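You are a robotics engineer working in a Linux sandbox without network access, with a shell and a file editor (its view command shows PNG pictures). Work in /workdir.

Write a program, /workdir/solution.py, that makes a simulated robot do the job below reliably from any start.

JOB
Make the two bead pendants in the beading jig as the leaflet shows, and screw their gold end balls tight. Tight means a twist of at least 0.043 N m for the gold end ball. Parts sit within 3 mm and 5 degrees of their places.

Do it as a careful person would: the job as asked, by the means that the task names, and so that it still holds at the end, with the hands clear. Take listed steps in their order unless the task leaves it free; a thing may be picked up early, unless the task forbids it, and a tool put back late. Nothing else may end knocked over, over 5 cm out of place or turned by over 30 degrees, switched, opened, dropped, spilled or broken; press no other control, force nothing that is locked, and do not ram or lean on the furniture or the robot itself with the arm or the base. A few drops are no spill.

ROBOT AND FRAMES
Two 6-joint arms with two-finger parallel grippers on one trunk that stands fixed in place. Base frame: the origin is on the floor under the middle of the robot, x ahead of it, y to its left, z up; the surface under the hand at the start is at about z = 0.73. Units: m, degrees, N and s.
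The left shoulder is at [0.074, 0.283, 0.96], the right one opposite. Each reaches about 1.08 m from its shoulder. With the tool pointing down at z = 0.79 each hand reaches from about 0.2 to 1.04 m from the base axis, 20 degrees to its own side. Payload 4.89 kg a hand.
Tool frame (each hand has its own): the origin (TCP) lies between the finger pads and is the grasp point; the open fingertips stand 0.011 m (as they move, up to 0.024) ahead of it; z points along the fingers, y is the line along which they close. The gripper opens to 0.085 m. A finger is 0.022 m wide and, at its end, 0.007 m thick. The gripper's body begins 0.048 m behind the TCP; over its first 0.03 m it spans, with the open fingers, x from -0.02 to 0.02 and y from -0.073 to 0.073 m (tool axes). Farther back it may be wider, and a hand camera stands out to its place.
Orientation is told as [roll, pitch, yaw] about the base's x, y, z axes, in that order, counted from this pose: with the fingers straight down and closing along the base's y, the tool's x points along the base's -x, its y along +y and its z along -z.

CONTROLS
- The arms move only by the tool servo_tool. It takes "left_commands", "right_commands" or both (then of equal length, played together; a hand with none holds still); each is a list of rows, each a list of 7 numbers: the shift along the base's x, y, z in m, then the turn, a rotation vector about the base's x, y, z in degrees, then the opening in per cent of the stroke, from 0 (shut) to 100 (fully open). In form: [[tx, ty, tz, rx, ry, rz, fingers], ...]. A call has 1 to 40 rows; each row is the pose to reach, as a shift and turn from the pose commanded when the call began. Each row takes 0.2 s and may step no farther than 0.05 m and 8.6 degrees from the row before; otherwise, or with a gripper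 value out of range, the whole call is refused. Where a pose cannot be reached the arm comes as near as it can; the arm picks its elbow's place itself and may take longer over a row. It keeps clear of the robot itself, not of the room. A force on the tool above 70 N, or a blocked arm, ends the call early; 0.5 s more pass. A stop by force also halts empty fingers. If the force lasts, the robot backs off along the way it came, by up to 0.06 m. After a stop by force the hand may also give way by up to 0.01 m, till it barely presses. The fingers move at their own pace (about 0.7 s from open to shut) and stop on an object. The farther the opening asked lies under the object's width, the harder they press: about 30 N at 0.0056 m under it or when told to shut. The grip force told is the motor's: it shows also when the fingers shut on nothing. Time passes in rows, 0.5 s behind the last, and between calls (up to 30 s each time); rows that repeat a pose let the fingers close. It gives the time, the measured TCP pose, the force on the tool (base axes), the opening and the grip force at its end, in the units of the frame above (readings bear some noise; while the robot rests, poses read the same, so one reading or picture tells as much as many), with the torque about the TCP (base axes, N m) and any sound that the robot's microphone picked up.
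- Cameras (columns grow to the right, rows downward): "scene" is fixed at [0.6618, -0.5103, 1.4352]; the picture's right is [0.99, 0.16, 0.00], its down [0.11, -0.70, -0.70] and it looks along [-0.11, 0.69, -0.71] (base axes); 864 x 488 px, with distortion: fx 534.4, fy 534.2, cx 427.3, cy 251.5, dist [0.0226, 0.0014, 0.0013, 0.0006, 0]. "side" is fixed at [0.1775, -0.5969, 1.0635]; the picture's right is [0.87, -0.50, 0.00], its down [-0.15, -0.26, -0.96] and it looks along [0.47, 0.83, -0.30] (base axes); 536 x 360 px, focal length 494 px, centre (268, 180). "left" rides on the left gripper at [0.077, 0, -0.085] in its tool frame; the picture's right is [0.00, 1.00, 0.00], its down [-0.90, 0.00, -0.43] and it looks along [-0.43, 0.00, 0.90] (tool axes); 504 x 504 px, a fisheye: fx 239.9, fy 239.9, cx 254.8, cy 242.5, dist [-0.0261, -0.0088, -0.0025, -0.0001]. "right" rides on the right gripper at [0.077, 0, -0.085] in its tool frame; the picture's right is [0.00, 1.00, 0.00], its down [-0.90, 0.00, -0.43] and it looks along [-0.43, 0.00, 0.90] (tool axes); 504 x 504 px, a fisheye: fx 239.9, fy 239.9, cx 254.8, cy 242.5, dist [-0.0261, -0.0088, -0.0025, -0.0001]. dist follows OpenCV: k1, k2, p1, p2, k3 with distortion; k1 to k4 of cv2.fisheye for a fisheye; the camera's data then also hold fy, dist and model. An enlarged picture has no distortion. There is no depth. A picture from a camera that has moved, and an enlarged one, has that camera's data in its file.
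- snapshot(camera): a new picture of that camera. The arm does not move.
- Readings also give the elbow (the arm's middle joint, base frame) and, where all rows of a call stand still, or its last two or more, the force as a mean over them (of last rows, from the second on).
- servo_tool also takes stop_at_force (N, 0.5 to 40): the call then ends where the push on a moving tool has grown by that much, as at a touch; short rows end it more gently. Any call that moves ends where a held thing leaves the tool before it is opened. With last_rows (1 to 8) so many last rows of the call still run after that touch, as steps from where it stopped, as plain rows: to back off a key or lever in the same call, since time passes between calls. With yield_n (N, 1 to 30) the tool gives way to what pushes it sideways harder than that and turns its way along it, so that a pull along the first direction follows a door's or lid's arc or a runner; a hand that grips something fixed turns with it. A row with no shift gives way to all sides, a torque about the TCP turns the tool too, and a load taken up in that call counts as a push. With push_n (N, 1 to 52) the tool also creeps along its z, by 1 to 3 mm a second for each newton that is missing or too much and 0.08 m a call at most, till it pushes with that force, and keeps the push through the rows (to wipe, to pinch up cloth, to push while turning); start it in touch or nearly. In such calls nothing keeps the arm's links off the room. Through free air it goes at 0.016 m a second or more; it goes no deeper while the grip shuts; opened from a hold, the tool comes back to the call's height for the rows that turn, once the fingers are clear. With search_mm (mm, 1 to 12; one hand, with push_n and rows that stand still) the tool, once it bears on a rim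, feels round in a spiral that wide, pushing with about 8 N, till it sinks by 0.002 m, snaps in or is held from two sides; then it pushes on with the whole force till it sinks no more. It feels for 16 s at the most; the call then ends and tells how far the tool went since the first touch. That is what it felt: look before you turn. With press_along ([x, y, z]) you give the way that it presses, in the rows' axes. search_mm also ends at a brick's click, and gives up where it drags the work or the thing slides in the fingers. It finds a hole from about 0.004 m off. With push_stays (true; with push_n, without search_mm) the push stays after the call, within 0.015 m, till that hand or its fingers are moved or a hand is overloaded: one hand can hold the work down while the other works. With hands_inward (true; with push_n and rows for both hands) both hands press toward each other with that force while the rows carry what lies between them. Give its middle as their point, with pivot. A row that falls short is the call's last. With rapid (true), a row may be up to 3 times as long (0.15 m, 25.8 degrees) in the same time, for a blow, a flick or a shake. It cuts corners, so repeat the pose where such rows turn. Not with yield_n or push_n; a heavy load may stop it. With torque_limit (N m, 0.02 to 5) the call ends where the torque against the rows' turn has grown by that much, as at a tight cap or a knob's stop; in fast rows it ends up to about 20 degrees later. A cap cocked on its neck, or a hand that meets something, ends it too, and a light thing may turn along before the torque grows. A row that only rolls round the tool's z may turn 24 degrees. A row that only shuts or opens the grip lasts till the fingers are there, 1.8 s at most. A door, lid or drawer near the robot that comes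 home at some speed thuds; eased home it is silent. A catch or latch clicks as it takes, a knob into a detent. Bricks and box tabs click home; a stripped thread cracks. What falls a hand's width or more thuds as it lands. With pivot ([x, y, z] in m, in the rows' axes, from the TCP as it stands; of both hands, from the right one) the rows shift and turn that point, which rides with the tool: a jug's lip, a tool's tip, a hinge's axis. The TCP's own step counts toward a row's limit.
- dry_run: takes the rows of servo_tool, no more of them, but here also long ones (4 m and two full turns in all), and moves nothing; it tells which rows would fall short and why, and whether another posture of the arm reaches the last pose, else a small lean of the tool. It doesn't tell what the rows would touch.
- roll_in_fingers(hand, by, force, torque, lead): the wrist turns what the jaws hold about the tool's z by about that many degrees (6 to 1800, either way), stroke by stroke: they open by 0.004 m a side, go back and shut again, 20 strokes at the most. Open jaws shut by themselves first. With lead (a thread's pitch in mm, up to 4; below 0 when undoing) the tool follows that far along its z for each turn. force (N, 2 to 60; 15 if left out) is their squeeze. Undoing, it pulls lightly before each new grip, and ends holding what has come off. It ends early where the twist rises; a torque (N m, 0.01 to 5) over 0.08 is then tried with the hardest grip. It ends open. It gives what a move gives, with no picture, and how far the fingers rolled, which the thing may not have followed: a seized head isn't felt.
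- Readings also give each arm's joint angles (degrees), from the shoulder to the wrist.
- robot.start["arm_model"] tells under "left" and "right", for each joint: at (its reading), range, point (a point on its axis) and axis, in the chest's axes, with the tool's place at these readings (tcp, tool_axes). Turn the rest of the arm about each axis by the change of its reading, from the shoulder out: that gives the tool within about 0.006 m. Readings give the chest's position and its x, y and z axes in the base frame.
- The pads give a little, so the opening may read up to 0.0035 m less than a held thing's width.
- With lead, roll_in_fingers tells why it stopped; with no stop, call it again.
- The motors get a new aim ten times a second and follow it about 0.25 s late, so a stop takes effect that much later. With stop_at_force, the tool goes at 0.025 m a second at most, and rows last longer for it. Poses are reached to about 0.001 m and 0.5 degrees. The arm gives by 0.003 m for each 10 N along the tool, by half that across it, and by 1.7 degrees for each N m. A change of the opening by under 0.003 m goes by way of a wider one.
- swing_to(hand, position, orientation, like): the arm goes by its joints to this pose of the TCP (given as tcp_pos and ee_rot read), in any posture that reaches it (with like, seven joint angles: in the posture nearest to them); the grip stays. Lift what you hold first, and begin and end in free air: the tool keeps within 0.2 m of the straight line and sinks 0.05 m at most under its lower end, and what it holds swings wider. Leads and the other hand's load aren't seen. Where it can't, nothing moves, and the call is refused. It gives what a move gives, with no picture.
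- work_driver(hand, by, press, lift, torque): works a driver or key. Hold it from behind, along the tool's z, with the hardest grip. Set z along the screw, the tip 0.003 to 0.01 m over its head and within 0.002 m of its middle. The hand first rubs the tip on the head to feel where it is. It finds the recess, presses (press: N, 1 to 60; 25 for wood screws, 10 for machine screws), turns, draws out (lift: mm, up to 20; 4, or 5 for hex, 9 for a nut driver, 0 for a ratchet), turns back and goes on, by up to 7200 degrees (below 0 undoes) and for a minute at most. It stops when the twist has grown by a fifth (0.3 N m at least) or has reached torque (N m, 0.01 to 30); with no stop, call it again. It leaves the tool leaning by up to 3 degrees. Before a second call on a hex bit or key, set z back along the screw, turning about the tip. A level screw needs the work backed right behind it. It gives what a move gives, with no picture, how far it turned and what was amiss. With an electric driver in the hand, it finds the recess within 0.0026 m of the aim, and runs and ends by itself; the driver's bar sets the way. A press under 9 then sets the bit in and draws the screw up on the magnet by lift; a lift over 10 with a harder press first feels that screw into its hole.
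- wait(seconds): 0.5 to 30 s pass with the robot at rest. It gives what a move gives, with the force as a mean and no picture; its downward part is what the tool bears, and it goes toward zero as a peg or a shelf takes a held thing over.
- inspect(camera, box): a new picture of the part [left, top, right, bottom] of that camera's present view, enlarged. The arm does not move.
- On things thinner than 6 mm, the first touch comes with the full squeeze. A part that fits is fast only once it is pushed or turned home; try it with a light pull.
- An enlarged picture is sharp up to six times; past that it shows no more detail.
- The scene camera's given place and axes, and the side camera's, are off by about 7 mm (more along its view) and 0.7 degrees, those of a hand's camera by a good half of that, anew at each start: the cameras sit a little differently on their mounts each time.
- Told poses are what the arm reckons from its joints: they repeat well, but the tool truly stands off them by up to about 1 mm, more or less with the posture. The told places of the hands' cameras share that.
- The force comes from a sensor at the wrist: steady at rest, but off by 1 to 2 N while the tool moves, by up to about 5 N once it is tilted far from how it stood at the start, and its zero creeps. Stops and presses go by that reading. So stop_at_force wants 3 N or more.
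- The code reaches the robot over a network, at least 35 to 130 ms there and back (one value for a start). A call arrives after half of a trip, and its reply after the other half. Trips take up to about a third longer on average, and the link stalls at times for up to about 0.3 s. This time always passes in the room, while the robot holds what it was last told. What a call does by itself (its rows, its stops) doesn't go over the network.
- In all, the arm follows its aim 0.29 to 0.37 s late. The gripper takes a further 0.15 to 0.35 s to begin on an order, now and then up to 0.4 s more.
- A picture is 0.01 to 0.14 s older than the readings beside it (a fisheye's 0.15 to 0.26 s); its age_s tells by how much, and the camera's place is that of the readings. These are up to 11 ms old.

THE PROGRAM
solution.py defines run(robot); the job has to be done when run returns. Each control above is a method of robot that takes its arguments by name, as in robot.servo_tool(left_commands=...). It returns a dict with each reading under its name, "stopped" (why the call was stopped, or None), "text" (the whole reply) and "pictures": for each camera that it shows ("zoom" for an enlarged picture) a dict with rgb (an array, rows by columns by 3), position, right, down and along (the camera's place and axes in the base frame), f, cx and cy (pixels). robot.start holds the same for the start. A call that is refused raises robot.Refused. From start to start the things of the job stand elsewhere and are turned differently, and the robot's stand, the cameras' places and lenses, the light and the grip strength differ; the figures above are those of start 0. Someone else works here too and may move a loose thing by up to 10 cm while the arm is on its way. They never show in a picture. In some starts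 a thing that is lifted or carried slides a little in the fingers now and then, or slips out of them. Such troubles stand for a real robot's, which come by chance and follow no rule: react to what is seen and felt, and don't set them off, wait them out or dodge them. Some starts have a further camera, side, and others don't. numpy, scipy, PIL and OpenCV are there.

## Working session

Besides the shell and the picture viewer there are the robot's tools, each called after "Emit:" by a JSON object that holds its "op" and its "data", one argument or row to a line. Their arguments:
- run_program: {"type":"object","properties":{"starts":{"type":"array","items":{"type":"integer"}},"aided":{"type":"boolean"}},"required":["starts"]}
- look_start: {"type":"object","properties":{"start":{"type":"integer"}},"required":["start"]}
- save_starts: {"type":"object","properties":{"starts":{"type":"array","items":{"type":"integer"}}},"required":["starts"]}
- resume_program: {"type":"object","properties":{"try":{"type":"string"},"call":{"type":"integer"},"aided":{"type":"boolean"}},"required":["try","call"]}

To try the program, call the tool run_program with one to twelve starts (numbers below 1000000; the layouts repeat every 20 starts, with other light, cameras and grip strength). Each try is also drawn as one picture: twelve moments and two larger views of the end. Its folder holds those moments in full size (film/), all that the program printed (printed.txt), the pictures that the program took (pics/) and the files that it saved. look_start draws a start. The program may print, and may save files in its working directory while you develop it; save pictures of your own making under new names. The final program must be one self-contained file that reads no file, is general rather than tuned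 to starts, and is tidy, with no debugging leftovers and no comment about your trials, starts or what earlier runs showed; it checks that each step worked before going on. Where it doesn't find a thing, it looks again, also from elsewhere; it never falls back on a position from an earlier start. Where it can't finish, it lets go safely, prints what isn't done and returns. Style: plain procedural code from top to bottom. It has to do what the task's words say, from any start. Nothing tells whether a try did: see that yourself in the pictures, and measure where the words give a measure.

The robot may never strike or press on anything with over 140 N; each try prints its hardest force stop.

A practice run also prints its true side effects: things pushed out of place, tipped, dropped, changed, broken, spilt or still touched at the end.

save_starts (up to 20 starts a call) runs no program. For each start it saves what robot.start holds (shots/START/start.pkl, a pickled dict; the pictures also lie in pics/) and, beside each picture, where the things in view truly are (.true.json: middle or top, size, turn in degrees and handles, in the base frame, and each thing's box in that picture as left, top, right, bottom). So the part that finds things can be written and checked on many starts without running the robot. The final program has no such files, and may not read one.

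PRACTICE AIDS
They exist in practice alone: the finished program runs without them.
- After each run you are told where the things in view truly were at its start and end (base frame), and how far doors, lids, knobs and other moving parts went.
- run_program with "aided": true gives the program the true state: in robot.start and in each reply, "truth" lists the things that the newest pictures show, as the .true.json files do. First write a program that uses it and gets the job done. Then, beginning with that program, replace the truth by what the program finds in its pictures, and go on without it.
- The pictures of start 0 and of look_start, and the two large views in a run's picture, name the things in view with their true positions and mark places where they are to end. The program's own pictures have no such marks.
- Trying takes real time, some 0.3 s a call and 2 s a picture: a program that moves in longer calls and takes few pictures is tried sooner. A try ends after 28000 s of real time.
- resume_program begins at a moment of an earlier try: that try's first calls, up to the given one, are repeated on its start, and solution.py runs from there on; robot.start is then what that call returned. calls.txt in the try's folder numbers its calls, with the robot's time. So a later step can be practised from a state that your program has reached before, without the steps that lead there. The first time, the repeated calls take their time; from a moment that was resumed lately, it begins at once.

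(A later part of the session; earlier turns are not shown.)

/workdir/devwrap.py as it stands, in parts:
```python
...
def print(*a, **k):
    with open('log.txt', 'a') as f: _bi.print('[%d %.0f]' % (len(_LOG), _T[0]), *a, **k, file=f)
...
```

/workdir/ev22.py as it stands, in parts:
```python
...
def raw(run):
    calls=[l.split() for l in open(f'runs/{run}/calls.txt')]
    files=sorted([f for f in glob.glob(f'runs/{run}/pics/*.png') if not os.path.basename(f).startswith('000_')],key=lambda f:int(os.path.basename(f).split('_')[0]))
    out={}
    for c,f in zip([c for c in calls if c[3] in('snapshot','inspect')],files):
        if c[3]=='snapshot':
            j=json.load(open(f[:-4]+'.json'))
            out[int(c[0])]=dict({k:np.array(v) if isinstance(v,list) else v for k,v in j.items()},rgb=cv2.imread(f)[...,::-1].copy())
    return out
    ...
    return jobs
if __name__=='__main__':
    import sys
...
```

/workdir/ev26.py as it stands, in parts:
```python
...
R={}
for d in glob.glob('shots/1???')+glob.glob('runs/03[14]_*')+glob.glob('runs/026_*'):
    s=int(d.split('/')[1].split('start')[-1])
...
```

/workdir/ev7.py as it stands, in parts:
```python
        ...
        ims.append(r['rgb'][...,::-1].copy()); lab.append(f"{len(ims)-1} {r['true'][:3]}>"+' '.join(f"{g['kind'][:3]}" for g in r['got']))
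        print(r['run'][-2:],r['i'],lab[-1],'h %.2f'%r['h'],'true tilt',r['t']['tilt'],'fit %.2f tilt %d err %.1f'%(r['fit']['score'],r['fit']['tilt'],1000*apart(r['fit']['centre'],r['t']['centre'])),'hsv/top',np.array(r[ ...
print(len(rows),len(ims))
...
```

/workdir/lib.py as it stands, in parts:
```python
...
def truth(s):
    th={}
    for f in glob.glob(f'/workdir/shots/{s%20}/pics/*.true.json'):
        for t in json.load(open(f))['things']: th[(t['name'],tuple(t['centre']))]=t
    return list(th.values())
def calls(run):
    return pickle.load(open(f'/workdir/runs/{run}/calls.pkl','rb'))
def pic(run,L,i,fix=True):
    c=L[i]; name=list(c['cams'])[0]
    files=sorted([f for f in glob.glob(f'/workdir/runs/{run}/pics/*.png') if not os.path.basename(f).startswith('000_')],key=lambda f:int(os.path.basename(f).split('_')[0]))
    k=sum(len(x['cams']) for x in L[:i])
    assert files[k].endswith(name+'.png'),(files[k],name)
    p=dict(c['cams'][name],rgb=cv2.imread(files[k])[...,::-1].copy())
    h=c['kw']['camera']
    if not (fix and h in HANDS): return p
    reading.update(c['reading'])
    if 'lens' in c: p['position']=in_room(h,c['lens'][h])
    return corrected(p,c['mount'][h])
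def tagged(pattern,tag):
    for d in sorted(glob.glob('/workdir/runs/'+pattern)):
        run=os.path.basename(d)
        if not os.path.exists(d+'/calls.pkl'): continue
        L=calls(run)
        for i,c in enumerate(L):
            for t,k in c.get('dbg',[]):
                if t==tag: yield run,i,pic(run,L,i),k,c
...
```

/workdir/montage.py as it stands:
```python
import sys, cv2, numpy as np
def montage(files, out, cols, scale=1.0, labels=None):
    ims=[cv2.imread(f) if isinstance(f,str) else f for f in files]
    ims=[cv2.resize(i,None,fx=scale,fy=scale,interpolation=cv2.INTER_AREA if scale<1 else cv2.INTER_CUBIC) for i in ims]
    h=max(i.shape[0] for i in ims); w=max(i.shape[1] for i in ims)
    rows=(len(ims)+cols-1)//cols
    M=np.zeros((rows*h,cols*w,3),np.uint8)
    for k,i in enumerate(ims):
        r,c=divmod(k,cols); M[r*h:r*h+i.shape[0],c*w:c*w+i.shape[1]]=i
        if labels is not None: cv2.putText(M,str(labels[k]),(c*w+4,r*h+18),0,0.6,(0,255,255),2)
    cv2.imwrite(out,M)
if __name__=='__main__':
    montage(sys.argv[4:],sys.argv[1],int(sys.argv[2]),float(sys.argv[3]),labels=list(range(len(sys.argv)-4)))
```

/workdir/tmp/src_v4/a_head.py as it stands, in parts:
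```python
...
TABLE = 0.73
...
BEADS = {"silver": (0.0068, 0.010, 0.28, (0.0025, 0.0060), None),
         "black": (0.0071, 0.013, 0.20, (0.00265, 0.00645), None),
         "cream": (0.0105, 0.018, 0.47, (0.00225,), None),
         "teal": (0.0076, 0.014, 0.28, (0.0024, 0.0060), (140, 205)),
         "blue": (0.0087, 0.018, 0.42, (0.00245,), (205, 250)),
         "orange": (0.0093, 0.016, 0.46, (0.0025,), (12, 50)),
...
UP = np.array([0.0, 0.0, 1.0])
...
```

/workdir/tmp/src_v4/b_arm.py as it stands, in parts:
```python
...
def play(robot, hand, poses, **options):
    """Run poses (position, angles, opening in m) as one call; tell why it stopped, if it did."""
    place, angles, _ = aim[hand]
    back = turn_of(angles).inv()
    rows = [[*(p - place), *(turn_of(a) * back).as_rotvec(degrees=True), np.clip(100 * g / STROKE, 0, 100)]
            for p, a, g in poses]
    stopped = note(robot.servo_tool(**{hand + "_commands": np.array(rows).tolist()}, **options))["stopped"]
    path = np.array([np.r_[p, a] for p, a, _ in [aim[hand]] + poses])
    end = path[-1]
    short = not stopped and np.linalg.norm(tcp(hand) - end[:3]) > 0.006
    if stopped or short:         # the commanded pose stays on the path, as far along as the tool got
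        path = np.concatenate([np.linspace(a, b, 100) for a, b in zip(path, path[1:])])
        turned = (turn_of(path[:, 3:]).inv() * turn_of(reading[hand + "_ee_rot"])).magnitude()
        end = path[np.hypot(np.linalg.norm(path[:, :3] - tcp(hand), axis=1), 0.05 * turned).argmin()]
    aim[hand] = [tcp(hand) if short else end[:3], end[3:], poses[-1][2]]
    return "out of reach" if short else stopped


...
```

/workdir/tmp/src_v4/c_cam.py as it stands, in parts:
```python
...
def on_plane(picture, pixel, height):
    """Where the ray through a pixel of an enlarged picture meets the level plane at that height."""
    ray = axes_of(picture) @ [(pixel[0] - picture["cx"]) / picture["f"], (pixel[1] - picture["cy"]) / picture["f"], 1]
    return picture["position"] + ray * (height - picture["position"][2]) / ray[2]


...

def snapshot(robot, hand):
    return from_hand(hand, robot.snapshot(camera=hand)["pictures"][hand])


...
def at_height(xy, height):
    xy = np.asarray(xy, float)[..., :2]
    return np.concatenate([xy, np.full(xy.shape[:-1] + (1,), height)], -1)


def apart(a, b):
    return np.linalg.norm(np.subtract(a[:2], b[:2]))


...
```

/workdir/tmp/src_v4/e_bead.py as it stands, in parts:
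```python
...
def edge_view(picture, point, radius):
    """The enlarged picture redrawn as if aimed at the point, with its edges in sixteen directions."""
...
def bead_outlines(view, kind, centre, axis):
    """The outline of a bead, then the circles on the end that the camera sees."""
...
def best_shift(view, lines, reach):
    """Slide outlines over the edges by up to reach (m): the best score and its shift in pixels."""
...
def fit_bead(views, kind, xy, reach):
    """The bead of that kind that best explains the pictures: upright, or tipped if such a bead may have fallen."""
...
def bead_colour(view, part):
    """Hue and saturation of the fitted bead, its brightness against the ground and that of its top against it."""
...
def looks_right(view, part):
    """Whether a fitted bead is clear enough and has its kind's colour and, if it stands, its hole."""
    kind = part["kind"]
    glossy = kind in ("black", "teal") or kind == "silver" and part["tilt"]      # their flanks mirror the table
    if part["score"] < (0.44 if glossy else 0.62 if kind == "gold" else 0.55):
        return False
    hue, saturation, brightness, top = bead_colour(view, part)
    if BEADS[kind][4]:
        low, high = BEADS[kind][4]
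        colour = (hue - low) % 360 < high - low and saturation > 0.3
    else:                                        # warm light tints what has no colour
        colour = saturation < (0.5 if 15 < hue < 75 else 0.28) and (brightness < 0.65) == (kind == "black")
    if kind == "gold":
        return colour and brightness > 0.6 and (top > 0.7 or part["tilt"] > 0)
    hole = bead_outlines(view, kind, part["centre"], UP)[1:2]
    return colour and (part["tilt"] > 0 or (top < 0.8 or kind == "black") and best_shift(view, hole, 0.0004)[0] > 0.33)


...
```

View /workdir/tmp/m.png

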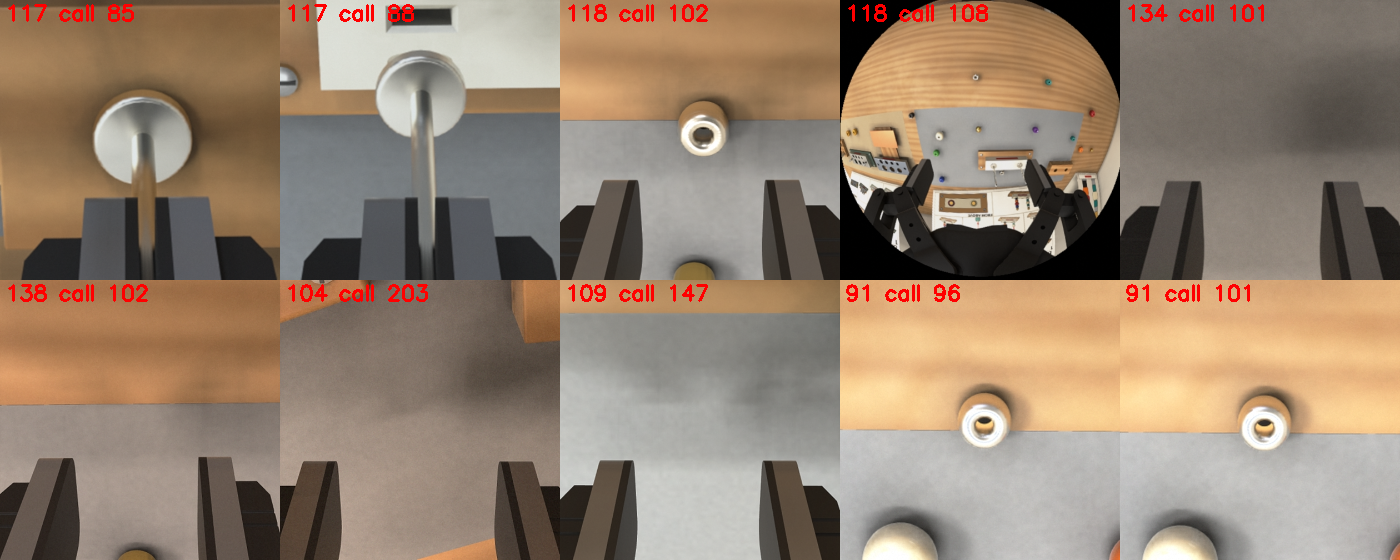

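```bash
cd /workdir && cat > ev27.py <<'EOF'
from lib import *
d='runs/041_start91'
s=''.join({'servo_tool':'m','snapshot':'S','inspect':'i','wait':'w'}[l.split()[-1]] for l in open(d+'/calls.txt'))
P={int(os.path.basename(f).split('_')[0]):f for f in glob.glob(d+'/pics/*.png') if not os.path.basename(f).startswith('000_')}
ks=sorted(P); idx=[i for i,c in enumerate(s) if c in 'iS']
for j,i in enumerate(idx):
    if 94<=i<=115 and s[i]=='i':
        f=P[ks[j]]; c=json.load(open(f[:-4]+'.json'))
        p={k:(np.array(v) if isinstance(v,list) else v) for k,v in c.items()}; p['rgb']=cv2.imread(f)[...,::-1].copy()
        pt=on_plane(p,(p['rgb'].shape[1]/2,p['rgb'].shape[0]/2),TABLE+0.008)
        if apart(pt,(0.483,0.037))>0.02: continue
        v=edge_view(p,pt,0.036)
        fits=sorted((fit_bead([v],k,pt[:2],0.016) for k in BEADS),key=lambda q:-q['score'])
        q=[q for q in fits if q['kind']=='silver'][0]
        hole=best_shift(v,bead_outlines(v,'silver',q['centre'],UP)[1:2],0.0004)[0]
        print(i+1,q['centre'],'%.2f'%q['score'],np.array(bead_colour(v,q)),'hole %.2f'%hole,looks_right(v,q),[(o['kind'],round(o['score'],2),bool(looks_right(v,o))) for o in fits[:3]])
EOF
python3 ev27.py
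```

```text
96 [0.4877 0.0383 0.735 ] 0.76 [45.6381  0.0586  1.2274  0.7951] hole 0.96 True [('silver', np.float64(0.76), True), ('teal', np.float64(0.54), False), ('purple', np.float64(0.5), False)]
99 [0.4888 0.0384 0.735 ] 0.73 [67.2575  0.0225  1.2508  0.7835] hole 0.91 True [('silver', np.float64(0.73), True), ('teal', np.float64(0.56), False), ('purple', np.float64(0.5), False)]
101 [0.4878 0.0384 0.735 ] 0.73 [49.2131  0.0563  1.2287  0.8006] hole 0.91 False [('silver', np.float64(0.73), False), ('teal', np.float64(0.52), False), ('purple', np.float64(0.47), False)]
104 [0.4884 0.0385 0.735 ] 0.74 [59.9308  0.0342  1.2287  0.6679] hole 0.89 True [('silver', np.float64(0.74), True), ('teal', np.float64(0.57), False), ('purple', np.float64(0.5), False)]
108 [0.4871 0.0343 0.735 ] 0.71 [35.1078  0.1369  1.1269  0.5128] hole 0.96 True [('silver', np.float64(0.71), True), ('purple', np.float64(0.53), False), ('teal', np.float64(0.53), False)]
110 [0.4866 0.0383 0.735 ] 0.74 [35.9011  0.1244  1.1833  0.4946] hole 0.98 True [('silver', np.float64(0.74), True), ('teal', np.float64(0.56), False), ('purple', np.float64(0.51), False)]
112 [0.4831 0.0397 0.735 ] 0.76 [31.4037  0.1547  1.1183  0.4868] hole 0.95 True [('silver', np.float64(0.76), True), ('teal', np.float64(0.53), False), ('purple', np.float64(0.52), False)]
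116 [0.4862 0.0381 0.735 ] 0.70 [32.0554  0.1479  1.2525  0.5195] hole 0.96 True [('silver', np.float64(0.7), True), ('teal', np.float64(0.47), False), ('purple', np.float64(0.46), False)]
```

```bash
cd /workdir && nproc && cat > ev28.py <<'EOF'
from lib import *
import sys
from multiprocessing import Pool
cv2.setNumThreads(1)
def job(run):
    out=[]
    T=truth(int(run.split('start')[1]))
    for run,i,p,k,c in tagged(run,'bead'):
        xy=np.array(k['xy'][:2]); v=edge_view(p,at_height(xy,TABLE+0.008),0.036)
        for kind in BEADS:
            if kind in('gold','black'): continue
            q=fit_bead([v],kind,xy,0.016)
            if q['score']<(0.44 if kind=='teal' else 0.55): continue
            hue,sat,br,top=bead_colour(v,q)
            if BEADS[kind][4]:
                lo,hi=BEADS[kind][4]; col=(hue-lo)%360<hi-lo and sat>0.3
            else: col=sat<(0.5 if 15<hue<75 else 0.28) and br>=0.65
            if not col: continue
            hole=best_shift(v,bead_outlines(v,kind,q['centre'],UP)[1:2],0.0004)[0]
            t=min(T,key=lambda t:apart(t['centre'],q['centre']))
            out.append((run,i,kind,round(q['score'],2),round(float(top),2),round(hole,2),t['name'],round(apart(t['centre'],q['centre'])*1000)))
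    return out
if __name__=='__main__':
    runs=[os.path.basename(d) for d in sorted(glob.glob('runs/040_*')+glob.glob('runs/026_*'))]
    with Pool(4) as P: R=sum(P.map(job,runs),[])
    pickle.dump(R,open('tmp/ev28.pkl','wb'))
    good=[r for r in R if r[6].startswith(r[2]) and r[7]<5]
    print(len(R),len(good))
    print('true silver top',np.percentile([r[4] for r in good if r[2]=='silver'],[50,90,97,100]),'hole',np.percentile([r[5] for r in good if r[2]=='silver'],[0,3,10,50]))
    print('true cream top',np.percentile([r[4] for r in good if r[2]=='cream'],[50,90,97,100]),'hole',np.percentile([r[5] for r in good if r[2]=='cream'],[0,3,10,50]))
    for r in sorted([r for r in R if r[4]>=0.8],key=lambda r:-r[5])[:24]: print(r)
EOF
OMP_NUM_THREADS=1 timeout 560 python3 ev28.py
```

```text
2
651 616
true silver top [0.42 0.5  0.54 0.63] hole [0.79 0.84 0.9  0.97]
true cream top [0.31 0.44 0.55 0.57] hole [0.82   0.8232 0.91   0.98  ]
```

```bash
cd /workdir && python3 - <<'EOF'
s=open('src/e_bead.py').read()
old='''    return colour and (part["tilt"] > 0 or (top < 0.8 or kind == "black") and best_shift(view, hole, 0.0004)[0] > 0.33)
'''
new='''    least = 0.33 if top < 0.8 or kind == "black" else 0.8        # a hole that isn't dark needs a clear rim
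    return colour and (part["tilt"] > 0 or best_shift(view, hole, 0.0004)[0] > least)
'''
assert s.count(old)==1
open('src/e_bead.py','w').write(s.replace(old,new))
EOF
python3 ev27.py | cut -c1-100; ./final.sh; diff tmp/final_v4.py solution.py; cp solution.py tmp/final_v5.py; rm -rf tmp/src_v5; cp -r src tmp/src_v5
```

```text
96 [0.4877 0.0383 0.735 ] 0.76 [45.6381  0.0586  1.2274  0.7951] hole 0.96 True [('silver', np.float
99 [0.4888 0.0384 0.735 ] 0.73 [67.2575  0.0225  1.2508  0.7835] hole 0.91 True [('silver', np.float
101 [0.4878 0.0384 0.735 ] 0.73 [49.2131  0.0563  1.2287  0.8006] hole 0.91 True [('silver', np.floa
104 [0.4884 0.0385 0.735 ] 0.74 [59.9308  0.0342  1.2287  0.6679] hole 0.89 True [('silver', np.floa
108 [0.4871 0.0343 0.735 ] 0.71 [35.1078  0.1369  1.1269  0.5128] hole 0.96 True [('silver', np.floa
110 [0.4866 0.0383 0.735 ] 0.74 [35.9011  0.1244  1.1833  0.4946] hole 0.98 True [('silver', np.floa
112 [0.4831 0.0397 0.735 ] 0.76 [31.4037  0.1547  1.1183  0.4868] hole 0.95 True [('silver', np.floa
116 [0.4862 0.0381 0.735 ] 0.70 [32.0554  0.1479  1.2525  0.5195] hole 0.96 True [('silver', np.floa
1274 solution.py
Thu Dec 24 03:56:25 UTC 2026
561c561,562
<     return colour and (part["tilt"] > 0 or (top < 0.8 or kind == "black") and best_shift(view, hole, 0.0004)[0] > 0.33)
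---
>     least = 0.33 if top < 0.8 or kind == "black" else 0.8        # a hole that isn't dark needs a clear rim
>     return colour and (part["tilt"] > 0 or best_shift(view, hole, 0.0004)[0] > least)
```

Emit:
{"op": "run_program", "data": {
  "starts": [111,112,113,122,123,124,125,126,127,128,129,131]
}}

```text
start 111: the program ran to its end; ended at 689 s after 434 calls; force stops 0; side effects: none; picture: runs/043_start111/film.png
truly, at the start (base frame, m): pendant bar middle [0.65, 0.269, 0.783], turned -91.0 degrees; silver spacer bead middle [0.483, 0.037, 0.735], turned 53.0 degrees; teal barrel bead middle [0.477, 0.184, 0.737], turned 159.0 degrees; cream round bead middle [0.524, 0.014, 0.739], turned 128.0 degrees; teal barrel bead middle [0.622, 0.332, 0.737], turned 44.0 degrees; silver spacer bead middle [0.738, 0.077, 0.735], turned 17.0 degrees; pendant bar middle [0.649, 0.221, 0.783], turned -91.0 degrees; black drum bead middle [0.593, -0.142, 0.736], turned 126.0 degrees; orange round bead middle [0.525, 0.082, 0.738], turned -9.0 degrees; red melon bead middle [0.713, 0.284, 0.739], turned -57.0 degrees; blue barrel bead middle [0.643, -0.153, 0.739], turned -15.0 degrees; gold end ball middle [0.474, 0.1, 0.737], turned -159.0 degrees; gold end ball middle [0.701, -0.026, 0.737], turned -52.0 degrees; green round bead middle [0.613, -0.099, 0.738], turned -90.0 degrees; copper sheet middle [0.568, -0.283, 0.747], turned -90.0 degrees; guide plate middle [0.668, -0.283, 0.751], turned -90.0 degrees
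truly, at the end (base frame, m): pendant bar middle [0.638, 0.132, 0.79], turned -94.0 degrees; silver spacer bead middle [0.638, 0.133, 0.768], turned 75.0 degrees; teal barrel bead middle [0.638, 0.133, 0.812], turned 155.0 degrees; cream round bead middle [0.638, 0.132, 0.796], turned 125.0 degrees; teal barrel bead middle [0.638, 0.132, 0.78], turned 68.0 degrees; silver spacer bead middle [0.638, 0.132, 0.824], turned -17.0 degrees; pendant bar middle [0.638, 0.061, 0.79], turned -94.0 degrees; black drum bead middle [0.638, 0.061, 0.769], turned 104.0 degrees; orange round bead middle [0.638, 0.061, 0.784], turned 26.0 degrees; red melon bead middle [0.638, 0.061, 0.801], turned -81.0 degrees; blue barrel bead middle [0.638, 0.061, 0.82], turned -20.0 degrees; gold end ball middle [0.638, 0.061, 0.837], turned -160.0 degrees; gold end ball middle [0.638, 0.132, 0.837], turned -56.0 degrees; brass thumb nut middle [0.543, -0.463, 0.738], turned -90.0 degrees; copper sheet middle [0.568, -0.283, 0.747], turned -90.0 degrees; purple barrel bead middle [0.543, 0.168, 0.737], turned -90.0 degrees
Both pendants are made and their end balls are tight.

start 112: the program ran to its end; ended at 707 s after 458 calls; force stops 0; side effects: none; picture: runs/043_start112/film.png
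truly, at the start (base frame, m): pendant bar middle [0.589, 0.283, 0.783], turned -117.0 degrees; silver spacer bead middle [0.739, 0.095, 0.735], turned 127.0 degrees; teal barrel bead middle [0.52, 0.089, 0.737], turned 173.0 degrees; cream round bead middle [0.692, -0.085, 0.739], turned 60.0 degrees; teal barrel bead middle [0.473, 0.303, 0.737], turned 138.0 degrees; silver spacer bead middle [0.546, 0.052, 0.735], turned -51.0 degrees; pendant bar middle [0.567, 0.241, 0.783], turned -117.0 degrees; black drum bead middle [0.557, -0.177, 0.736], turned -92.0 degrees; orange round bead middle [0.493, 0.262, 0.738], turned 27.0 degrees; red melon bead middle [0.708, 0.143, 0.739], turned -77.0 degrees; blue barrel bead middle [0.527, -0.069, 0.739], turned 106.0 degrees; gold end ball middle [0.444, 0.072, 0.737], turned -38.0 degrees; gold end ball middle [0.481, 0.063, 0.737], turned -61.0 degrees; green round bead middle [0.613, -0.099, 0.738], turned -90.0 degrees; bead pattern card middle [0.745, 0.46, 0.856], turned -96.0 degrees; findings block middle [0.578, 0.262, 0.741], turned -117.0 degrees
truly, at the end (base frame, m): pendant bar middle [0.638, 0.06, 0.79], turned -94.0 degrees; silver spacer bead middle [0.638, 0.133, 0.768], turned 123.0 degrees; teal barrel bead middle [0.638, 0.132, 0.78], turned 178.0 degrees; cream round bead middle [0.638, 0.132, 0.796], turned 70.0 degrees; teal barrel bead middle [0.638, 0.133, 0.812], turned 134.0 degrees; silver spacer bead middle [0.638, 0.133, 0.824], turned -55.0 degrees; pendant bar middle [0.638, 0.133, 0.79], turned -94.0 degrees; black drum bead middle [0.638, 0.06, 0.769], turned -96.0 degrees; orange round bead middle [0.638, 0.06, 0.784], turned 44.0 degrees; red melon bead middle [0.638, 0.06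, 0.801], turned -51.0 degrees; blue barrel bead middle [0.637, 0.061, 0.82], turned 110.0 degrees; gold end ball middle [0.638, 0.133, 0.837], turned -42.0 degrees; gold end ball middle [0.638, 0.06, 0.837], turned -70.0 degrees; brass thumb nut middle [0.543, -0.463, 0.738], turned -90.0 degrees; findings block middle [0.578, 0.262, 0.741], turned -117.0 degrees; copper sheet middle [0.568, -0.283, 0.747], turned -90.0 degrees
Both pendants are made and their end balls are tight.

start 113: the program ran to its end; ended at 710 s after 426 calls; force stops 0; side effects: none; picture: runs/043_start113/film.png
truly, at the start (base frame, m): pendant bar middle [0.628, 0.287, 0.783], turned -65.0 degrees; silver spacer bead middle [0.461, 0.051, 0.735], turned -32.0 degrees; teal barrel bead middle [0.513, 0.116, 0.737], turned 4.0 degrees; cream round bead middle [0.416, -0.129, 0.739], turned 179.0 degrees; teal barrel bead middle [0.533, 0.365, 0.737], turned -113.0 degrees; silver spacer bead middle [0.58, -0.038, 0.735], turned 107.0 degrees; pendant bar middle [0.649, 0.244, 0.783], turned -65.0 degrees; black drum bead middle [0.566, 0.053, 0.736], turned -73.0 degrees; orange round bead middle [0.483, 0.17, 0.738], turned 117.0 degrees; red melon bead middle [0.374, 0.199, 0.739], turned 63.0 degrees; blue barrel bead middle [0.507, 0.053, 0.739], turned 80.0 degrees; gold end ball middle [0.554, 0.283, 0.737], turned -15.0 degrees; gold end ball middle [0.479, 0.091, 0.737], turned 143.0 degrees; bead pattern card middle [0.783, 0.45, 0.856], turned -76.0 degrees; green round bead middle [0.613, -0.099, 0.738], turned -90.0 degrees; findings block middle [0.639, 0.266, 0.741], turned -65.0 degrees
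truly, at the end (base frame, m): pendant bar middle [0.638, 0.133, 0.79], turned -94.0 degrees; silver spacer bead middle [0.639, 0.133, 0.768], turned -56.0 degrees; teal barrel bead middle [0.638, 0.133, 0.78], turned 0.0 degrees; cream round bead middle [0.638, 0.133, 0.796], turned 176.0 degrees; teal barrel bead middle [0.638, 0.133, 0.812], turned -117.0 degrees; silver spacer bead middle [0.638, 0.133, 0.824], turned 108.0 degrees; pendant bar middle [0.638, 0.061, 0.79], turned -94.0 degrees; black drum bead middle [0.638, 0.061, 0.769], turned -46.0 degrees; orange round bead middle [0.638, 0.061, 0.784], turned 107.0 degrees; red melon bead middle [0.638, 0.06, 0.801], turned 63.0 degrees; blue barrel bead middle [0.638, 0.061, 0.82], turned 76.0 degrees; gold end ball middle [0.638, 0.133, 0.837], turned -22.0 degrees; gold end ball middle [0.638, 0.061, 0.837], turned 145.0 degrees; brass thumb nut middle [0.543, -0.463, 0.738], turned -90.0 degrees; copper sheet middle [0.568, -0.283, 0.747], turned -90.0 degrees; findings block middle [0.639, 0.266, 0.741], turned -65.0 degrees
Both pendants are made and their end balls are tight.

start 122: the program ran to its end; ended at 750 s after 429 calls; force stops 0; side effects: none; picture: runs/043_start122/film.png
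truly, at the start (base frame, m): pendant bar middle [0.776, 0.302, 0.783], turned -82.0 degrees; silver spacer bead middle [0.489, -0.085, 0.735], turned -52.0 degrees; teal barrel bead middle [0.72, 0.38, 0.737], turned 96.0 degrees; cream round bead middle [0.636, -0.044, 0.739], turned 50.0 degrees; teal barrel bead middle [0.633, 0.347, 0.737], turned 31.0 degrees; silver spacer bead middle [0.576, 0.014, 0.735], turned -19.0 degrees; pendant bar middle [0.783, 0.255, 0.783], turned -82.0 degrees; black drum bead middle [0.651, 0.247, 0.736], turned 138.0 degrees; orange round bead middle [0.821, 0.139, 0.738], turned -120.0 degrees; red melon bead middle [0.704, 0.267, 0.739], turned -91.0 degrees; blue barrel bead middle [0.752, -0.021, 0.739], turned -138.0 degrees; gold end ball middle [0.806, 0.058, 0.737], turned -77.0 degrees; gold end ball middle [0.632, 0.107, 0.737], turned -93.0 degrees; findings block middle [0.78, 0.278, 0.741], turned -82.0 degrees; bead pattern card middle [0.907, 0.464, 0.856], turned -103.0 degrees; purple barrel bead middle [0.643, 0.168, 0.737], turned -90.0 degrees
truly, at the end (base frame, m): pendant bar middle [0.738, 0.061, 0.79], turned -94.0 degrees; silver spacer bead middle [0.737, 0.132, 0.768], turned -57.0 degrees; teal barrel bead middle [0.738, 0.132, 0.78], turned 92.0 degrees; cream round bead middle [0.738, 0.132, 0.796], turned 47.0 degrees; teal barrel bead middle [0.737, 0.132, 0.812], turned 26.0 degrees; silver spacer bead middle [0.737, 0.132, 0.824], turned -24.0 degrees; pendant bar middle [0.738, 0.132, 0.79], turned -94.0 degrees; black drum bead middle [0.738, 0.06, 0.769], turned 134.0 degrees; orange round bead middle [0.738, 0.061, 0.784], turned -95.0 degrees; red melon bead middle [0.738, 0.06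, 0.801], turned -96.0 degrees; blue barrel bead middle [0.738, 0.061, 0.82], turned -93.0 degrees; gold end ball middle [0.738, 0.132, 0.837], turned -106.0 degrees; gold end ball middle [0.738, 0.061, 0.837], turned -97.0 degrees; brass thumb nut middle [0.643, -0.463, 0.738], turned -90.0 degrees; copper sheet middle [0.668, -0.283, 0.747], turned -90.0 degrees; purple barrel bead middle [0.643, 0.168, 0.737], turned -90.0 degrees
Both pendants are made and their end balls are tight.

start 123: the program ran to its end; ended at 700 s after 426 calls; force stops 0; side effects: none; picture: runs/043_start123/film.png
truly, at the start (base frame, m): pendant bar middle [0.558, 0.267, 0.783], turned -55.0 degrees; silver spacer bead middle [0.572, 0.093, 0.735], turned -90.0 degrees; teal barrel bead middle [0.737, 0.329, 0.737], turned -88.0 degrees; cream round bead middle [0.726, 0.188, 0.739], turned 136.0 degrees; teal barrel bead middle [0.58, 0.015, 0.737], turned -141.0 degrees; silver spacer bead middle [0.531, -0.046, 0.735], turned -142.0 degrees; pendant bar middle [0.585, 0.228, 0.783], turned -55.0 degrees; black drum bead middle [0.547, -0.105, 0.736], turned -28.0 degrees; orange round bead middle [0.481, 0.239, 0.738], turned -25.0 degrees; red melon bead middle [0.719, 0.113, 0.739], turned -22.0 degrees; blue barrel bead middle [0.439, -0.067, 0.739], turned 159.0 degrees; gold end ball middle [0.511, 0.045, 0.737], turned 112.0 degrees; gold end ball middle [0.691, -0.011, 0.737], turned -127.0 degrees; green round bead middle [0.613, -0.099, 0.738], turned -90.0 degrees; guide plate middle [0.668, -0.283, 0.751], turned -90.0 degrees; copper sheet middle [0.568, -0.283, 0.747], turned -90.0 degrees
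truly, at the end (base frame, m): pendant bar middle [0.638, 0.132, 0.79], turned -94.0 degrees; silver spacer bead middle [0.638, 0.133, 0.768], turned -115.0 degrees; teal barrel bead middle [0.638, 0.133, 0.78], turned -92.0 degrees; cream round bead middle [0.638, 0.133, 0.796], turned 132.0 degrees; teal barrel bead middle [0.638, 0.133, 0.812], turned -145.0 degrees; silver spacer bead middle [0.638, 0.133, 0.824], turned -145.0 degrees; pendant bar middle [0.638, 0.06, 0.79], turned -94.0 degrees; black drum bead middle [0.638, 0.061, 0.769], turned -30.0 degrees; orange round bead middle [0.638, 0.061, 0.784], turned -30.0 degrees; red melon bead middle [0.638, 0.06, 0.801], turned 13.0 degrees; blue barrel bead middle [0.638, 0.06, 0.82], turned 153.0 degrees; gold end ball middle [0.638, 0.06, 0.837], turned 109.0 degrees; gold end ball middle [0.638, 0.132, 0.837], turned -117.0 degrees; brass thumb nut middle [0.543, -0.463, 0.738], turned -90.0 degrees; findings block middle [0.571, 0.247, 0.741], turned -55.0 degrees; copper sheet middle [0.568, -0.283, 0.747], turned -90.0 degrees
Both pendants are made and their end balls are tight.

start 124: the program ran to its end; ended at 700 s after 445 calls; force stops 0; side effects: none; picture: runs/043_start124/film.png
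truly, at the start (base frame, m): pendant bar middle [0.686, 0.28, 0.783], turned -104.0 degrees; silver spacer bead middle [0.691, -0.133, 0.735], turned 105.0 degrees; teal barrel bead middle [0.509, 0.262, 0.737], turned -111.0 degrees; cream round bead middle [0.727, 0.008, 0.739], turned -117.0 degrees; teal barrel bead middle [0.633, 0.39, 0.737], turned -64.0 degrees; silver spacer bead middle [0.713, 0.059, 0.735], turned 8.0 degrees; pendant bar middle [0.674, 0.233, 0.783], turned -104.0 degrees; black drum bead middle [0.585, -0.173, 0.736], turned 162.0 degrees; orange round bead middle [0.449, 0.208, 0.738], turned -2.0 degrees; red melon bead middle [0.707, 0.173, 0.739], turned -91.0 degrees; blue barrel bead middle [0.547, 0.208, 0.739], turned 16.0 degrees; gold end ball middle [0.522, 0.339, 0.737], turned 110.0 degrees; gold end ball middle [0.675, -0.03, 0.737], turned -131.0 degrees; bead pattern card middle [0.791, 0.482, 0.856], turned -86.0 degrees; green round bead middle [0.613, -0.099, 0.738], turned -90.0 degrees; findings block middle [0.68, 0.257, 0.741], turned -104.0 degrees
truly, at the end (base frame, m): pendant bar middle [0.638, 0.132, 0.79], turned -94.0 degrees; silver spacer bead middle [0.638, 0.132, 0.768], turned 111.0 degrees; teal barrel bead middle [0.638, 0.133, 0.812], turned -115.0 degrees; cream round bead middle [0.639, 0.132, 0.796], turned -116.0 degrees; teal barrel bead middle [0.638, 0.133, 0.78], turned -70.0 degrees; silver spacer bead middle [0.638, 0.133, 0.824], turned -25.0 degrees; pendant bar middle [0.638, 0.06, 0.79], turned -94.0 degrees; black drum bead middle [0.638, 0.06, 0.769], turned 156.0 degrees; orange round bead middle [0.638, 0.061, 0.784], turned -7.0 degrees; red melon bead middle [0.638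, 0.061, 0.801], turned -73.0 degrees; blue barrel bead middle [0.638, 0.061, 0.82], turned -37.0 degrees; gold end ball middle [0.638, 0.06, 0.837], turned 106.0 degrees; gold end ball middle [0.638, 0.132, 0.837], turned -147.0 degrees; brass thumb nut middle [0.543, -0.463, 0.738], turned -90.0 degrees; copper sheet middle [0.568, -0.283, 0.747], turned -90.0 degrees; purple barrel bead middle [0.543, 0.168, 0.737], turned -90.0 degrees
Both pendants are made and their end balls are tight.

start 125: the program ran to its end; ended at 745 s after 465 calls; force stops 0; side effects: none; picture: runs/043_start125/film.png
truly, at the start (base frame, m): pendant bar middle [0.573, 0.404, 0.783], turned -98.0 degrees; silver spacer bead middle [0.68, 0.045, 0.735], turned 80.0 degrees; teal barrel bead middle [0.687, 0.417, 0.737], turned -41.0 degrees; cream round bead middle [0.736, 0.191, 0.739], turned -19.0 degrees; teal barrel bead middle [0.463, 0.417, 0.737], turned -141.0 degrees; silver spacer bead middle [0.757, -0.038, 0.735], turned -1.0 degrees; pendant bar middle [0.566, 0.356, 0.783], turned -98.0 degrees; black drum bead middle [0.656, -0.038, 0.736], turned -60.0 degrees; orange round bead middle [0.5, 0.139, 0.738], turned -41.0 degrees; red melon bead middle [0.462, 0.301, 0.739], turned 19.0 degrees; blue barrel bead middle [0.722, 0.063, 0.739], turned -23.0 degrees; gold end ball middle [0.559, 0.137, 0.737], turned -156.0 degrees; gold end ball middle [0.462, 0.168, 0.737], turned -101.0 degrees; green round bead middle [0.613, 0.001, 0.738], turned -90.0 degrees; findings block middle [0.569, 0.38, 0.741], turned -98.0 degrees; copper sheet middle [0.568, -0.183, 0.747], turned -90.0 degrees
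truly, at the end (base frame, m): pendant bar middle [0.638, 0.232, 0.79], turned -94.0 degrees; silver spacer bead middle [0.638, 0.232, 0.824], turned 75.0 degrees; teal barrel bead middle [0.638, 0.232, 0.812], turned -45.0 degrees; cream round bead middle [0.638, 0.232, 0.796], turned -65.0 degrees; teal barrel bead middle [0.637, 0.232, 0.78], turned -146.0 degrees; silver spacer bead middle [0.638, 0.232, 0.768], turned -5.0 degrees; pendant bar middle [0.638, 0.16, 0.79], turned -94.0 degrees; black drum bead middle [0.638, 0.161, 0.769], turned -65.0 degrees; orange round bead middle [0.638, 0.16, 0.784], turned -44.0 degrees; red melon bead middle [0.638, 0.161, 0.801], turned 16.0 degrees; blue barrel bead middle [0.638, 0.161, 0.82], turned -27.0 degrees; gold end ball middle [0.638, 0.232, 0.837], turned -161.0 degrees; gold end ball middle [0.638, 0.16, 0.837], turned -106.0 degrees; findings block middle [0.569, 0.38, 0.741], turned -98.0 degrees; brass thumb nut middle [0.543, -0.363, 0.738], turned -90.0 degrees; purple barrel bead middle [0.543, 0.268, 0.737], turned -90.0 degrees
Both pendants are made and their end balls are tight.

start 126: the program ran to its end; ended at 731 s after 425 calls; force stops 0; side effects: none; picture: runs/043_start126/film.png
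truly, at the start (base frame, m): pendant bar middle [0.635, 0.299, 0.783], turned -96.0 degrees; silver spacer bead middle [0.573, -0.08, 0.735], turned -166.0 degrees; teal barrel bead middle [0.613, 0.353, 0.737], turned -35.0 degrees; cream round bead middle [0.485, -0.039, 0.739], turned 162.0 degrees; teal barrel bead middle [0.491, 0.275, 0.737], turned 27.0 degrees; silver spacer bead middle [0.484, -0.145, 0.735], turned -78.0 degrees; pendant bar middle [0.63, 0.252, 0.783], turned -96.0 degrees; black drum bead middle [0.384, -0.055, 0.736], turned -34.0 degrees; orange round bead middle [0.518, 0.223, 0.738], turned -143.0 degrees; red melon bead middle [0.618, 0.412, 0.739], turned 70.0 degrees; blue barrel bead middle [0.542, -0.148, 0.739], turned 105.0 degrees; gold end ball middle [0.563, 0.102, 0.737], turned -136.0 degrees; gold end ball middle [0.682, -0.051, 0.737], turned -112.0 degrees; findings block middle [0.632, 0.276, 0.741], turned -96.0 degrees; green round bead middle [0.613, -0.099, 0.738], turned -90.0 degrees; purple barrel bead middle [0.543, 0.168, 0.737], turned -90.0 degrees
truly, at the end (base frame, m): pendant bar middle [0.638, 0.06, 0.79], turned -94.0 degrees; silver spacer bead middle [0.638, 0.133, 0.824], turned -169.0 degrees; teal barrel bead middle [0.639, 0.133, 0.78], turned 19.0 degrees; cream round bead middle [0.639, 0.133, 0.796], turned 152.0 degrees; teal barrel bead middle [0.638, 0.133, 0.812], turned 21.0 degrees; silver spacer bead middle [0.638, 0.132, 0.768], turned -83.0 degrees; pendant bar middle [0.638, 0.133, 0.79], turned -94.0 degrees; black drum bead middle [0.638, 0.06, 0.769], turned -38.0 degrees; orange round bead middle [0.638, 0.061, 0.784], turned -148.0 degrees; red melon bead middle [0.638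, 0.061, 0.801], turned 65.0 degrees; blue barrel bead middle [0.638, 0.061, 0.82], turned 101.0 degrees; gold end ball middle [0.638, 0.133, 0.837], turned -138.0 degrees; gold end ball middle [0.638, 0.06, 0.837], turned -117.0 degrees; brass thumb nut middle [0.543, -0.463, 0.738], turned -90.0 degrees; copper sheet middle [0.568, -0.283, 0.747], turned -90.0 degrees; findings block middle [0.632, 0.276, 0.741], turned -96.0 degrees
Both pendants are made and their end balls are tight.

start 127: the program ran to its end; ended at 732 s after 453 calls; force stops 0; side effects: none; picture: runs/043_start127/film.png
truly, at the start (base frame, m): pendant bar middle [0.609, 0.322, 0.783], turned -53.0 degrees; silver spacer bead middle [0.53, 0.037, 0.735], turned 94.0 degrees; teal barrel bead middle [0.557, 0.216, 0.737], turned 93.0 degrees; cream round bead middle [0.581, -0.038, 0.739], turned -165.0 degrees; teal barrel bead middle [0.524, 0.12, 0.737], turned 84.0 degrees; silver spacer bead middle [0.427, 0.021, 0.735], turned -119.0 degrees; pendant bar middle [0.638, 0.283, 0.783], turned -53.0 degrees; black drum bead middle [0.451, -0.11, 0.736], turned -62.0 degrees; orange round bead middle [0.627, 0.216, 0.738], turned -156.0 degrees; red melon bead middle [0.715, 0.026, 0.739], turned -160.0 degrees; blue barrel bead middle [0.742, -0.175, 0.739], turned 21.0 degrees; gold end ball middle [0.577, 0.038, 0.737], turned -77.0 degrees; gold end ball middle [0.568, 0.107, 0.737], turned -14.0 degrees; green round bead middle [0.613, -0.098, 0.738], turned -90.0 degrees; copper sheet middle [0.568, -0.283, 0.747], turned -90.0 degrees; findings block middle [0.623, 0.303, 0.741], turned -53.0 degrees
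truly, at the end (base frame, m): pendant bar middle [0.638, 0.133, 0.79], turned -94.0 degrees; silver spacer bead middle [0.638, 0.133, 0.768], turned 91.0 degrees; teal barrel bead middle [0.639, 0.133, 0.812], turned 89.0 degrees; cream round bead middle [0.638, 0.133, 0.796], turned -154.0 degrees; teal barrel bead middle [0.638, 0.132, 0.78], turned 80.0 degrees; silver spacer bead middle [0.638, 0.133, 0.824], turned -114.0 degrees; pendant bar middle [0.638, 0.061, 0.79], turned -94.0 degrees; black drum bead middle [0.638, 0.061, 0.769], turned -68.0 degrees; orange round bead middle [0.638, 0.061, 0.784], turned 155.0 degrees; red melon bead middle [0.638, 0.062, 0.801], turned -174.0 degrees; blue barrel bead middle [0.638, 0.061, 0.82], turned 17.0 degrees; gold end ball middle [0.638, 0.133, 0.837], turned -61.0 degrees; gold end ball middle [0.638, 0.061, 0.837], turned -8.0 degrees; brass thumb nut middle [0.543, -0.462, 0.738], turned -90.0 degrees; findings block middle [0.623, 0.303, 0.741], turned -53.0 degrees; copper sheet middle [0.568, -0.283, 0.747], turned -90.0 degrees
Both pendants are made and their end balls are tight.

start 128: the program ran to its end; ended at 695 s after 431 calls; force stops 0; side effects: none; picture: runs/043_start128/film.png
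truly, at the start (base frame, m): pendant bar middle [0.668, 0.317, 0.783], turned -118.0 degrees; silver spacer bead middle [0.561, 0.121, 0.735], turned -156.0 degrees; teal barrel bead middle [0.433, 0.13, 0.737], turned -107.0 degrees; cream round bead middle [0.678, -0.175, 0.739], turned 41.0 degrees; teal barrel bead middle [0.484, 0.171, 0.737], turned -96.0 degrees; silver spacer bead middle [0.657, -0.067, 0.735], turned 139.0 degrees; pendant bar middle [0.645, 0.275, 0.783], turned -118.0 degrees; black drum bead middle [0.501, -0.14, 0.736], turned 148.0 degrees; orange round bead middle [0.592, -0.046, 0.738], turned 165.0 degrees; red melon bead middle [0.761, 0.315, 0.739], turned 112.0 degrees; blue barrel bead middle [0.742, -0.103, 0.739], turned 98.0 degrees; gold end ball middle [0.586, 0.198, 0.737], turned -122.0 degrees; gold end ball middle [0.717, -0.061, 0.737], turned -40.0 degrees; green round bead middle [0.613, -0.099, 0.738], turned -90.0 degrees; purple barrel bead middle [0.543, 0.168, 0.737], turned -90.0 degrees; copper sheet middle [0.568, -0.283, 0.747], turned -90.0 degrees
truly, at the end (base frame, m): pendant bar middle [0.638, 0.133, 0.79], turned -94.0 degrees; silver spacer bead middle [0.638, 0.133, 0.768], turned -160.0 degrees; teal barrel bead middle [0.638, 0.132, 0.78], turned -112.0 degrees; cream round bead middle [0.638, 0.133, 0.796], turned 38.0 degrees; teal barrel bead middle [0.638, 0.133, 0.812], turned -100.0 degrees; silver spacer bead middle [0.638, 0.133, 0.824], turned 136.0 degrees; pendant bar middle [0.638, 0.06, 0.79], turned -94.0 degrees; black drum bead middle [0.638, 0.06, 0.769], turned 144.0 degrees; orange round bead middle [0.638, 0.06, 0.784], turned 170.0 degrees; red melon bead middle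 [0.638, 0.06, 0.801], turned 109.0 degrees; blue barrel bead middle [0.638, 0.06, 0.82], turned 105.0 degrees; gold end ball middle [0.638, 0.06, 0.837], turned -116.0 degrees; gold end ball middle [0.638, 0.133, 0.837], turned -44.0 degrees; brass thumb nut middle [0.543, -0.463, 0.738], turned -90.0 degrees; copper sheet middle [0.568, -0.283, 0.747], turned -90.0 degrees; findings block middle [0.656, 0.296, 0.741], turned -118.0 degrees
Both pendants are made and their end balls are tight.

start 129: the program ran to its end; ended at 754 s after 473 calls; force stops 0; side effects: none; picture: runs/043_start129/film.png
truly, at the start (base frame, m): pendant bar middle [0.661, 0.293, 0.783], turned -101.0 degrees; silver spacer bead middle [0.684, -0.172, 0.735], turned 71.0 degrees; teal barrel bead middle [0.604, 0.373, 0.737], turned 172.0 degrees; cream round bead middle [0.542, -0.043, 0.739], turned -96.0 degrees; teal barrel bead middle [0.515, 0.094, 0.737], turned -58.0 degrees; silver spacer bead middle [0.727, 0.018, 0.735], turned 179.0 degrees; pendant bar middle [0.652, 0.246, 0.783], turned -101.0 degrees; black drum bead middle [0.648, -0.079, 0.736], turned 169.0 degrees; orange round bead middle [0.592, 0.289, 0.738], turned -62.0 degrees; red melon bead middle [0.705, 0.139, 0.739], turned 106.0 degrees; blue barrel bead middle [0.378, 0.111, 0.739], turned 156.0 degrees; gold end ball middle [0.728, 0.22, 0.737], turned 77.0 degrees; gold end ball middle [0.647, -0.022, 0.737], turned -128.0 degrees; findings block middle [0.656, 0.269, 0.741], turned -101.0 degrees; bead pattern card middle [0.866, 0.48, 0.856], turned -82.0 degrees; green round bead middle [0.613, -0.098, 0.738], turned -90.0 degrees
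truly, at the end (base frame, m): pendant bar middle [0.638, 0.133, 0.79], turned -94.0 degrees; silver spacer bead middle [0.638, 0.133, 0.768], turned 65.0 degrees; teal barrel bead middle [0.639, 0.133, 0.78], turned 167.0 degrees; cream round bead middle [0.639, 0.133, 0.796], turned -101.0 degrees; teal barrel bead middle [0.638, 0.133, 0.812], turned -63.0 degrees; silver spacer bead middle [0.638, 0.133, 0.824], turned 174.0 degrees; pendant bar middle [0.638, 0.061, 0.79], turned -94.0 degrees; black drum bead middle [0.638, 0.062, 0.769], turned 164.0 degrees; orange round bead middle [0.638, 0.061, 0.784], turned -67.0 degrees; red melon bead middle [0.638, 0.062, 0.801], turned 103.0 degrees; blue barrel bead middle [0.638, 0.061, 0.82], turned 154.0 degrees; gold end ball middle [0.638, 0.061, 0.837], turned 76.0 degrees; gold end ball middle [0.638, 0.133, 0.837], turned -103.0 degrees; brass thumb nut middle [0.543, -0.462, 0.738], turned -90.0 degrees; copper sheet middle [0.568, -0.283, 0.747], turned -90.0 degrees; purple barrel bead middle [0.543, 0.169, 0.737], turned -90.0 degrees
Both pendants are made and their end balls are tight.

start 131: the program ran to its end; ended at 672 s after 417 calls; force stops 0; side effects: none; picture: runs/043_start131/film.png
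truly, at the start (base frame, m): pendant bar middle [0.65, 0.269, 0.783], turned -91.0 degrees; silver spacer bead middle [0.483, 0.037, 0.735], turned 53.0 degrees; teal barrel bead middle [0.477, 0.184, 0.737], turned 159.0 degrees; cream round bead middle [0.524, 0.014, 0.739], turned 128.0 degrees; teal barrel bead middle [0.622, 0.332, 0.737], turned 44.0 degrees; silver spacer bead middle [0.738, 0.077, 0.735], turned 17.0 degrees; pendant bar middle [0.649, 0.221, 0.783], turned -91.0 degrees; black drum bead middle [0.593, -0.142, 0.736], turned 126.0 degrees; orange round bead middle [0.525, 0.082, 0.738], turned -9.0 degrees; red melon bead middle [0.713, 0.284, 0.739], turned -57.0 degrees; blue barrel bead middle [0.643, -0.153, 0.739], turned -15.0 degrees; gold end ball middle [0.474, 0.1, 0.737], turned -159.0 degrees; gold end ball middle [0.701, -0.026, 0.737], turned -52.0 degrees; bead pattern card middle [0.869, 0.478, 0.856], turned -87.0 degrees; findings block middle [0.65, 0.245, 0.741], turned -91.0 degrees; green round bead middle [0.613, -0.099, 0.738], turned -90.0 degrees
truly, at the end (base frame, m): pendant bar middle [0.638, 0.133, 0.79], turned -94.0 degrees; silver spacer bead middle [0.638, 0.133, 0.768], turned 50.0 degrees; teal barrel bead middle [0.638, 0.133, 0.78], turned 155.0 degrees; cream round bead middle [0.638, 0.133, 0.796], turned 124.0 degrees; teal barrel bead middle [0.638, 0.133, 0.812], turned 69.0 degrees; silver spacer bead middle [0.638, 0.133, 0.824], turned -17.0 degrees; pendant bar middle [0.638, 0.061, 0.79], turned -94.0 degrees; black drum bead middle [0.638, 0.061, 0.769], turned 109.0 degrees; orange round bead middle [0.638, 0.061, 0.784], turned -13.0 degrees; red melon bead middle [0.639, 0.061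, 0.801], turned -60.0 degrees; blue barrel bead middle [0.638, 0.061, 0.82], turned -20.0 degrees; gold end ball middle [0.638, 0.061, 0.837], turned -163.0 degrees; gold end ball middle [0.638, 0.133, 0.837], turned -60.0 degrees; brass thumb nut middle [0.543, -0.463, 0.738], turned -90.0 degrees; copper sheet middle [0.568, -0.283, 0.747], turned -90.0 degrees; purple barrel bead middle [0.543, 0.168, 0.737], turned -90.0 degrees
Both pendants are made and their end balls are tight.
```

```bash
cd /workdir && cmp solution.py runs/043_start131/solution.py && echo same && python3 - <<'EOF'
import glob,re,os,cv2,numpy as np
ims=[]
for d in sorted(glob.glob('runs/043_*')):
    s0=''.join({'servo_tool':'m','snapshot':'S','inspect':'i','wait':'w'}[l.split()[-1]] for l in open(d+'/calls.txt'))
    s=re.sub(r'(m*w+)+m*','W',s0)
    s=re.sub(r'm{2,}',lambda m:str(len(m[0])),s)
    s=re.sub(r'Si*',' S',s[s.index('S',s.index('S',s.index('S')+1)+1):])
    print(d[9:],s.replace(' S2i3i2i6imi',' .').replace(' S2i3i2i6i2i',' .'))
EOF
```

```text
same
start111  Sm Sm Sm Smi3i2i2i5imi3i2i2i5imi . . . S2im Smi . . . . . . S2i3i2iWimi S2i3i2iWim
start112  Sm Sm Sm Smi3i2i2i5imi3i2i2i5imi . . . . . . . . . S2i3i2iWimi S2i3i2iWim
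start113  Sm Sm Sm Smi3i2i2i5imi3i2i2i5imi . . . . . . . . . S2i3i2iWimi S2i3i2iWim
start122  Sm Sm Sm Smi3i2i2i5imi3i2i2i5imi . . . . . . . . . S2i3i2iWimi S2i3i2iWim
start123  Sm Sm Sm Smi3i2i2i5imi3i2i2i5imi . . . . . . . . . S2i3i2iWimi S2i3i2iWim
start124  Sm Sm Sm Smi3i2i2i5imi3i2i2i5imi . . . . . . . . . S2im Smi S2i3i2iWimi S2i3i2iWim
start125  Sm Sm Sm Smi3i2i2i5imi3i2i2i5imi . . . . . . . .mi . . S2i3i2iWimi S2i3i2iWim
start126  Sm Sm Sm Smi3i2i2i5imi3i2i2i5imi . . . . . . . . . S2i3i2iWimi S2i3i2iWim
start127  Sm Sm Sm Smi3i2i2i5imi3i2i2i5imi . . . . . . . . S2im Smi . S2i3i2iWimi S2i3i2iWim
start128  Sm Sm Sm Smi3i2i2i5imi3i2i2i5imi . . . S2im Smi . . . . . . S2i3i2iWimi S2i3i2iWim
start129  Sm Sm Sm Smi3i2i2i5imi3i2i2i5imi S2i2 S2i2 Smi . . . . . . . . . S2i3i2iWimi S2i3i2iWim
start131  Sm Sm Sm Smi3i2i2i5imi3i2i2i5imi . . . . . . . . . S2i3i2iWimi S2i3i2iWim
```

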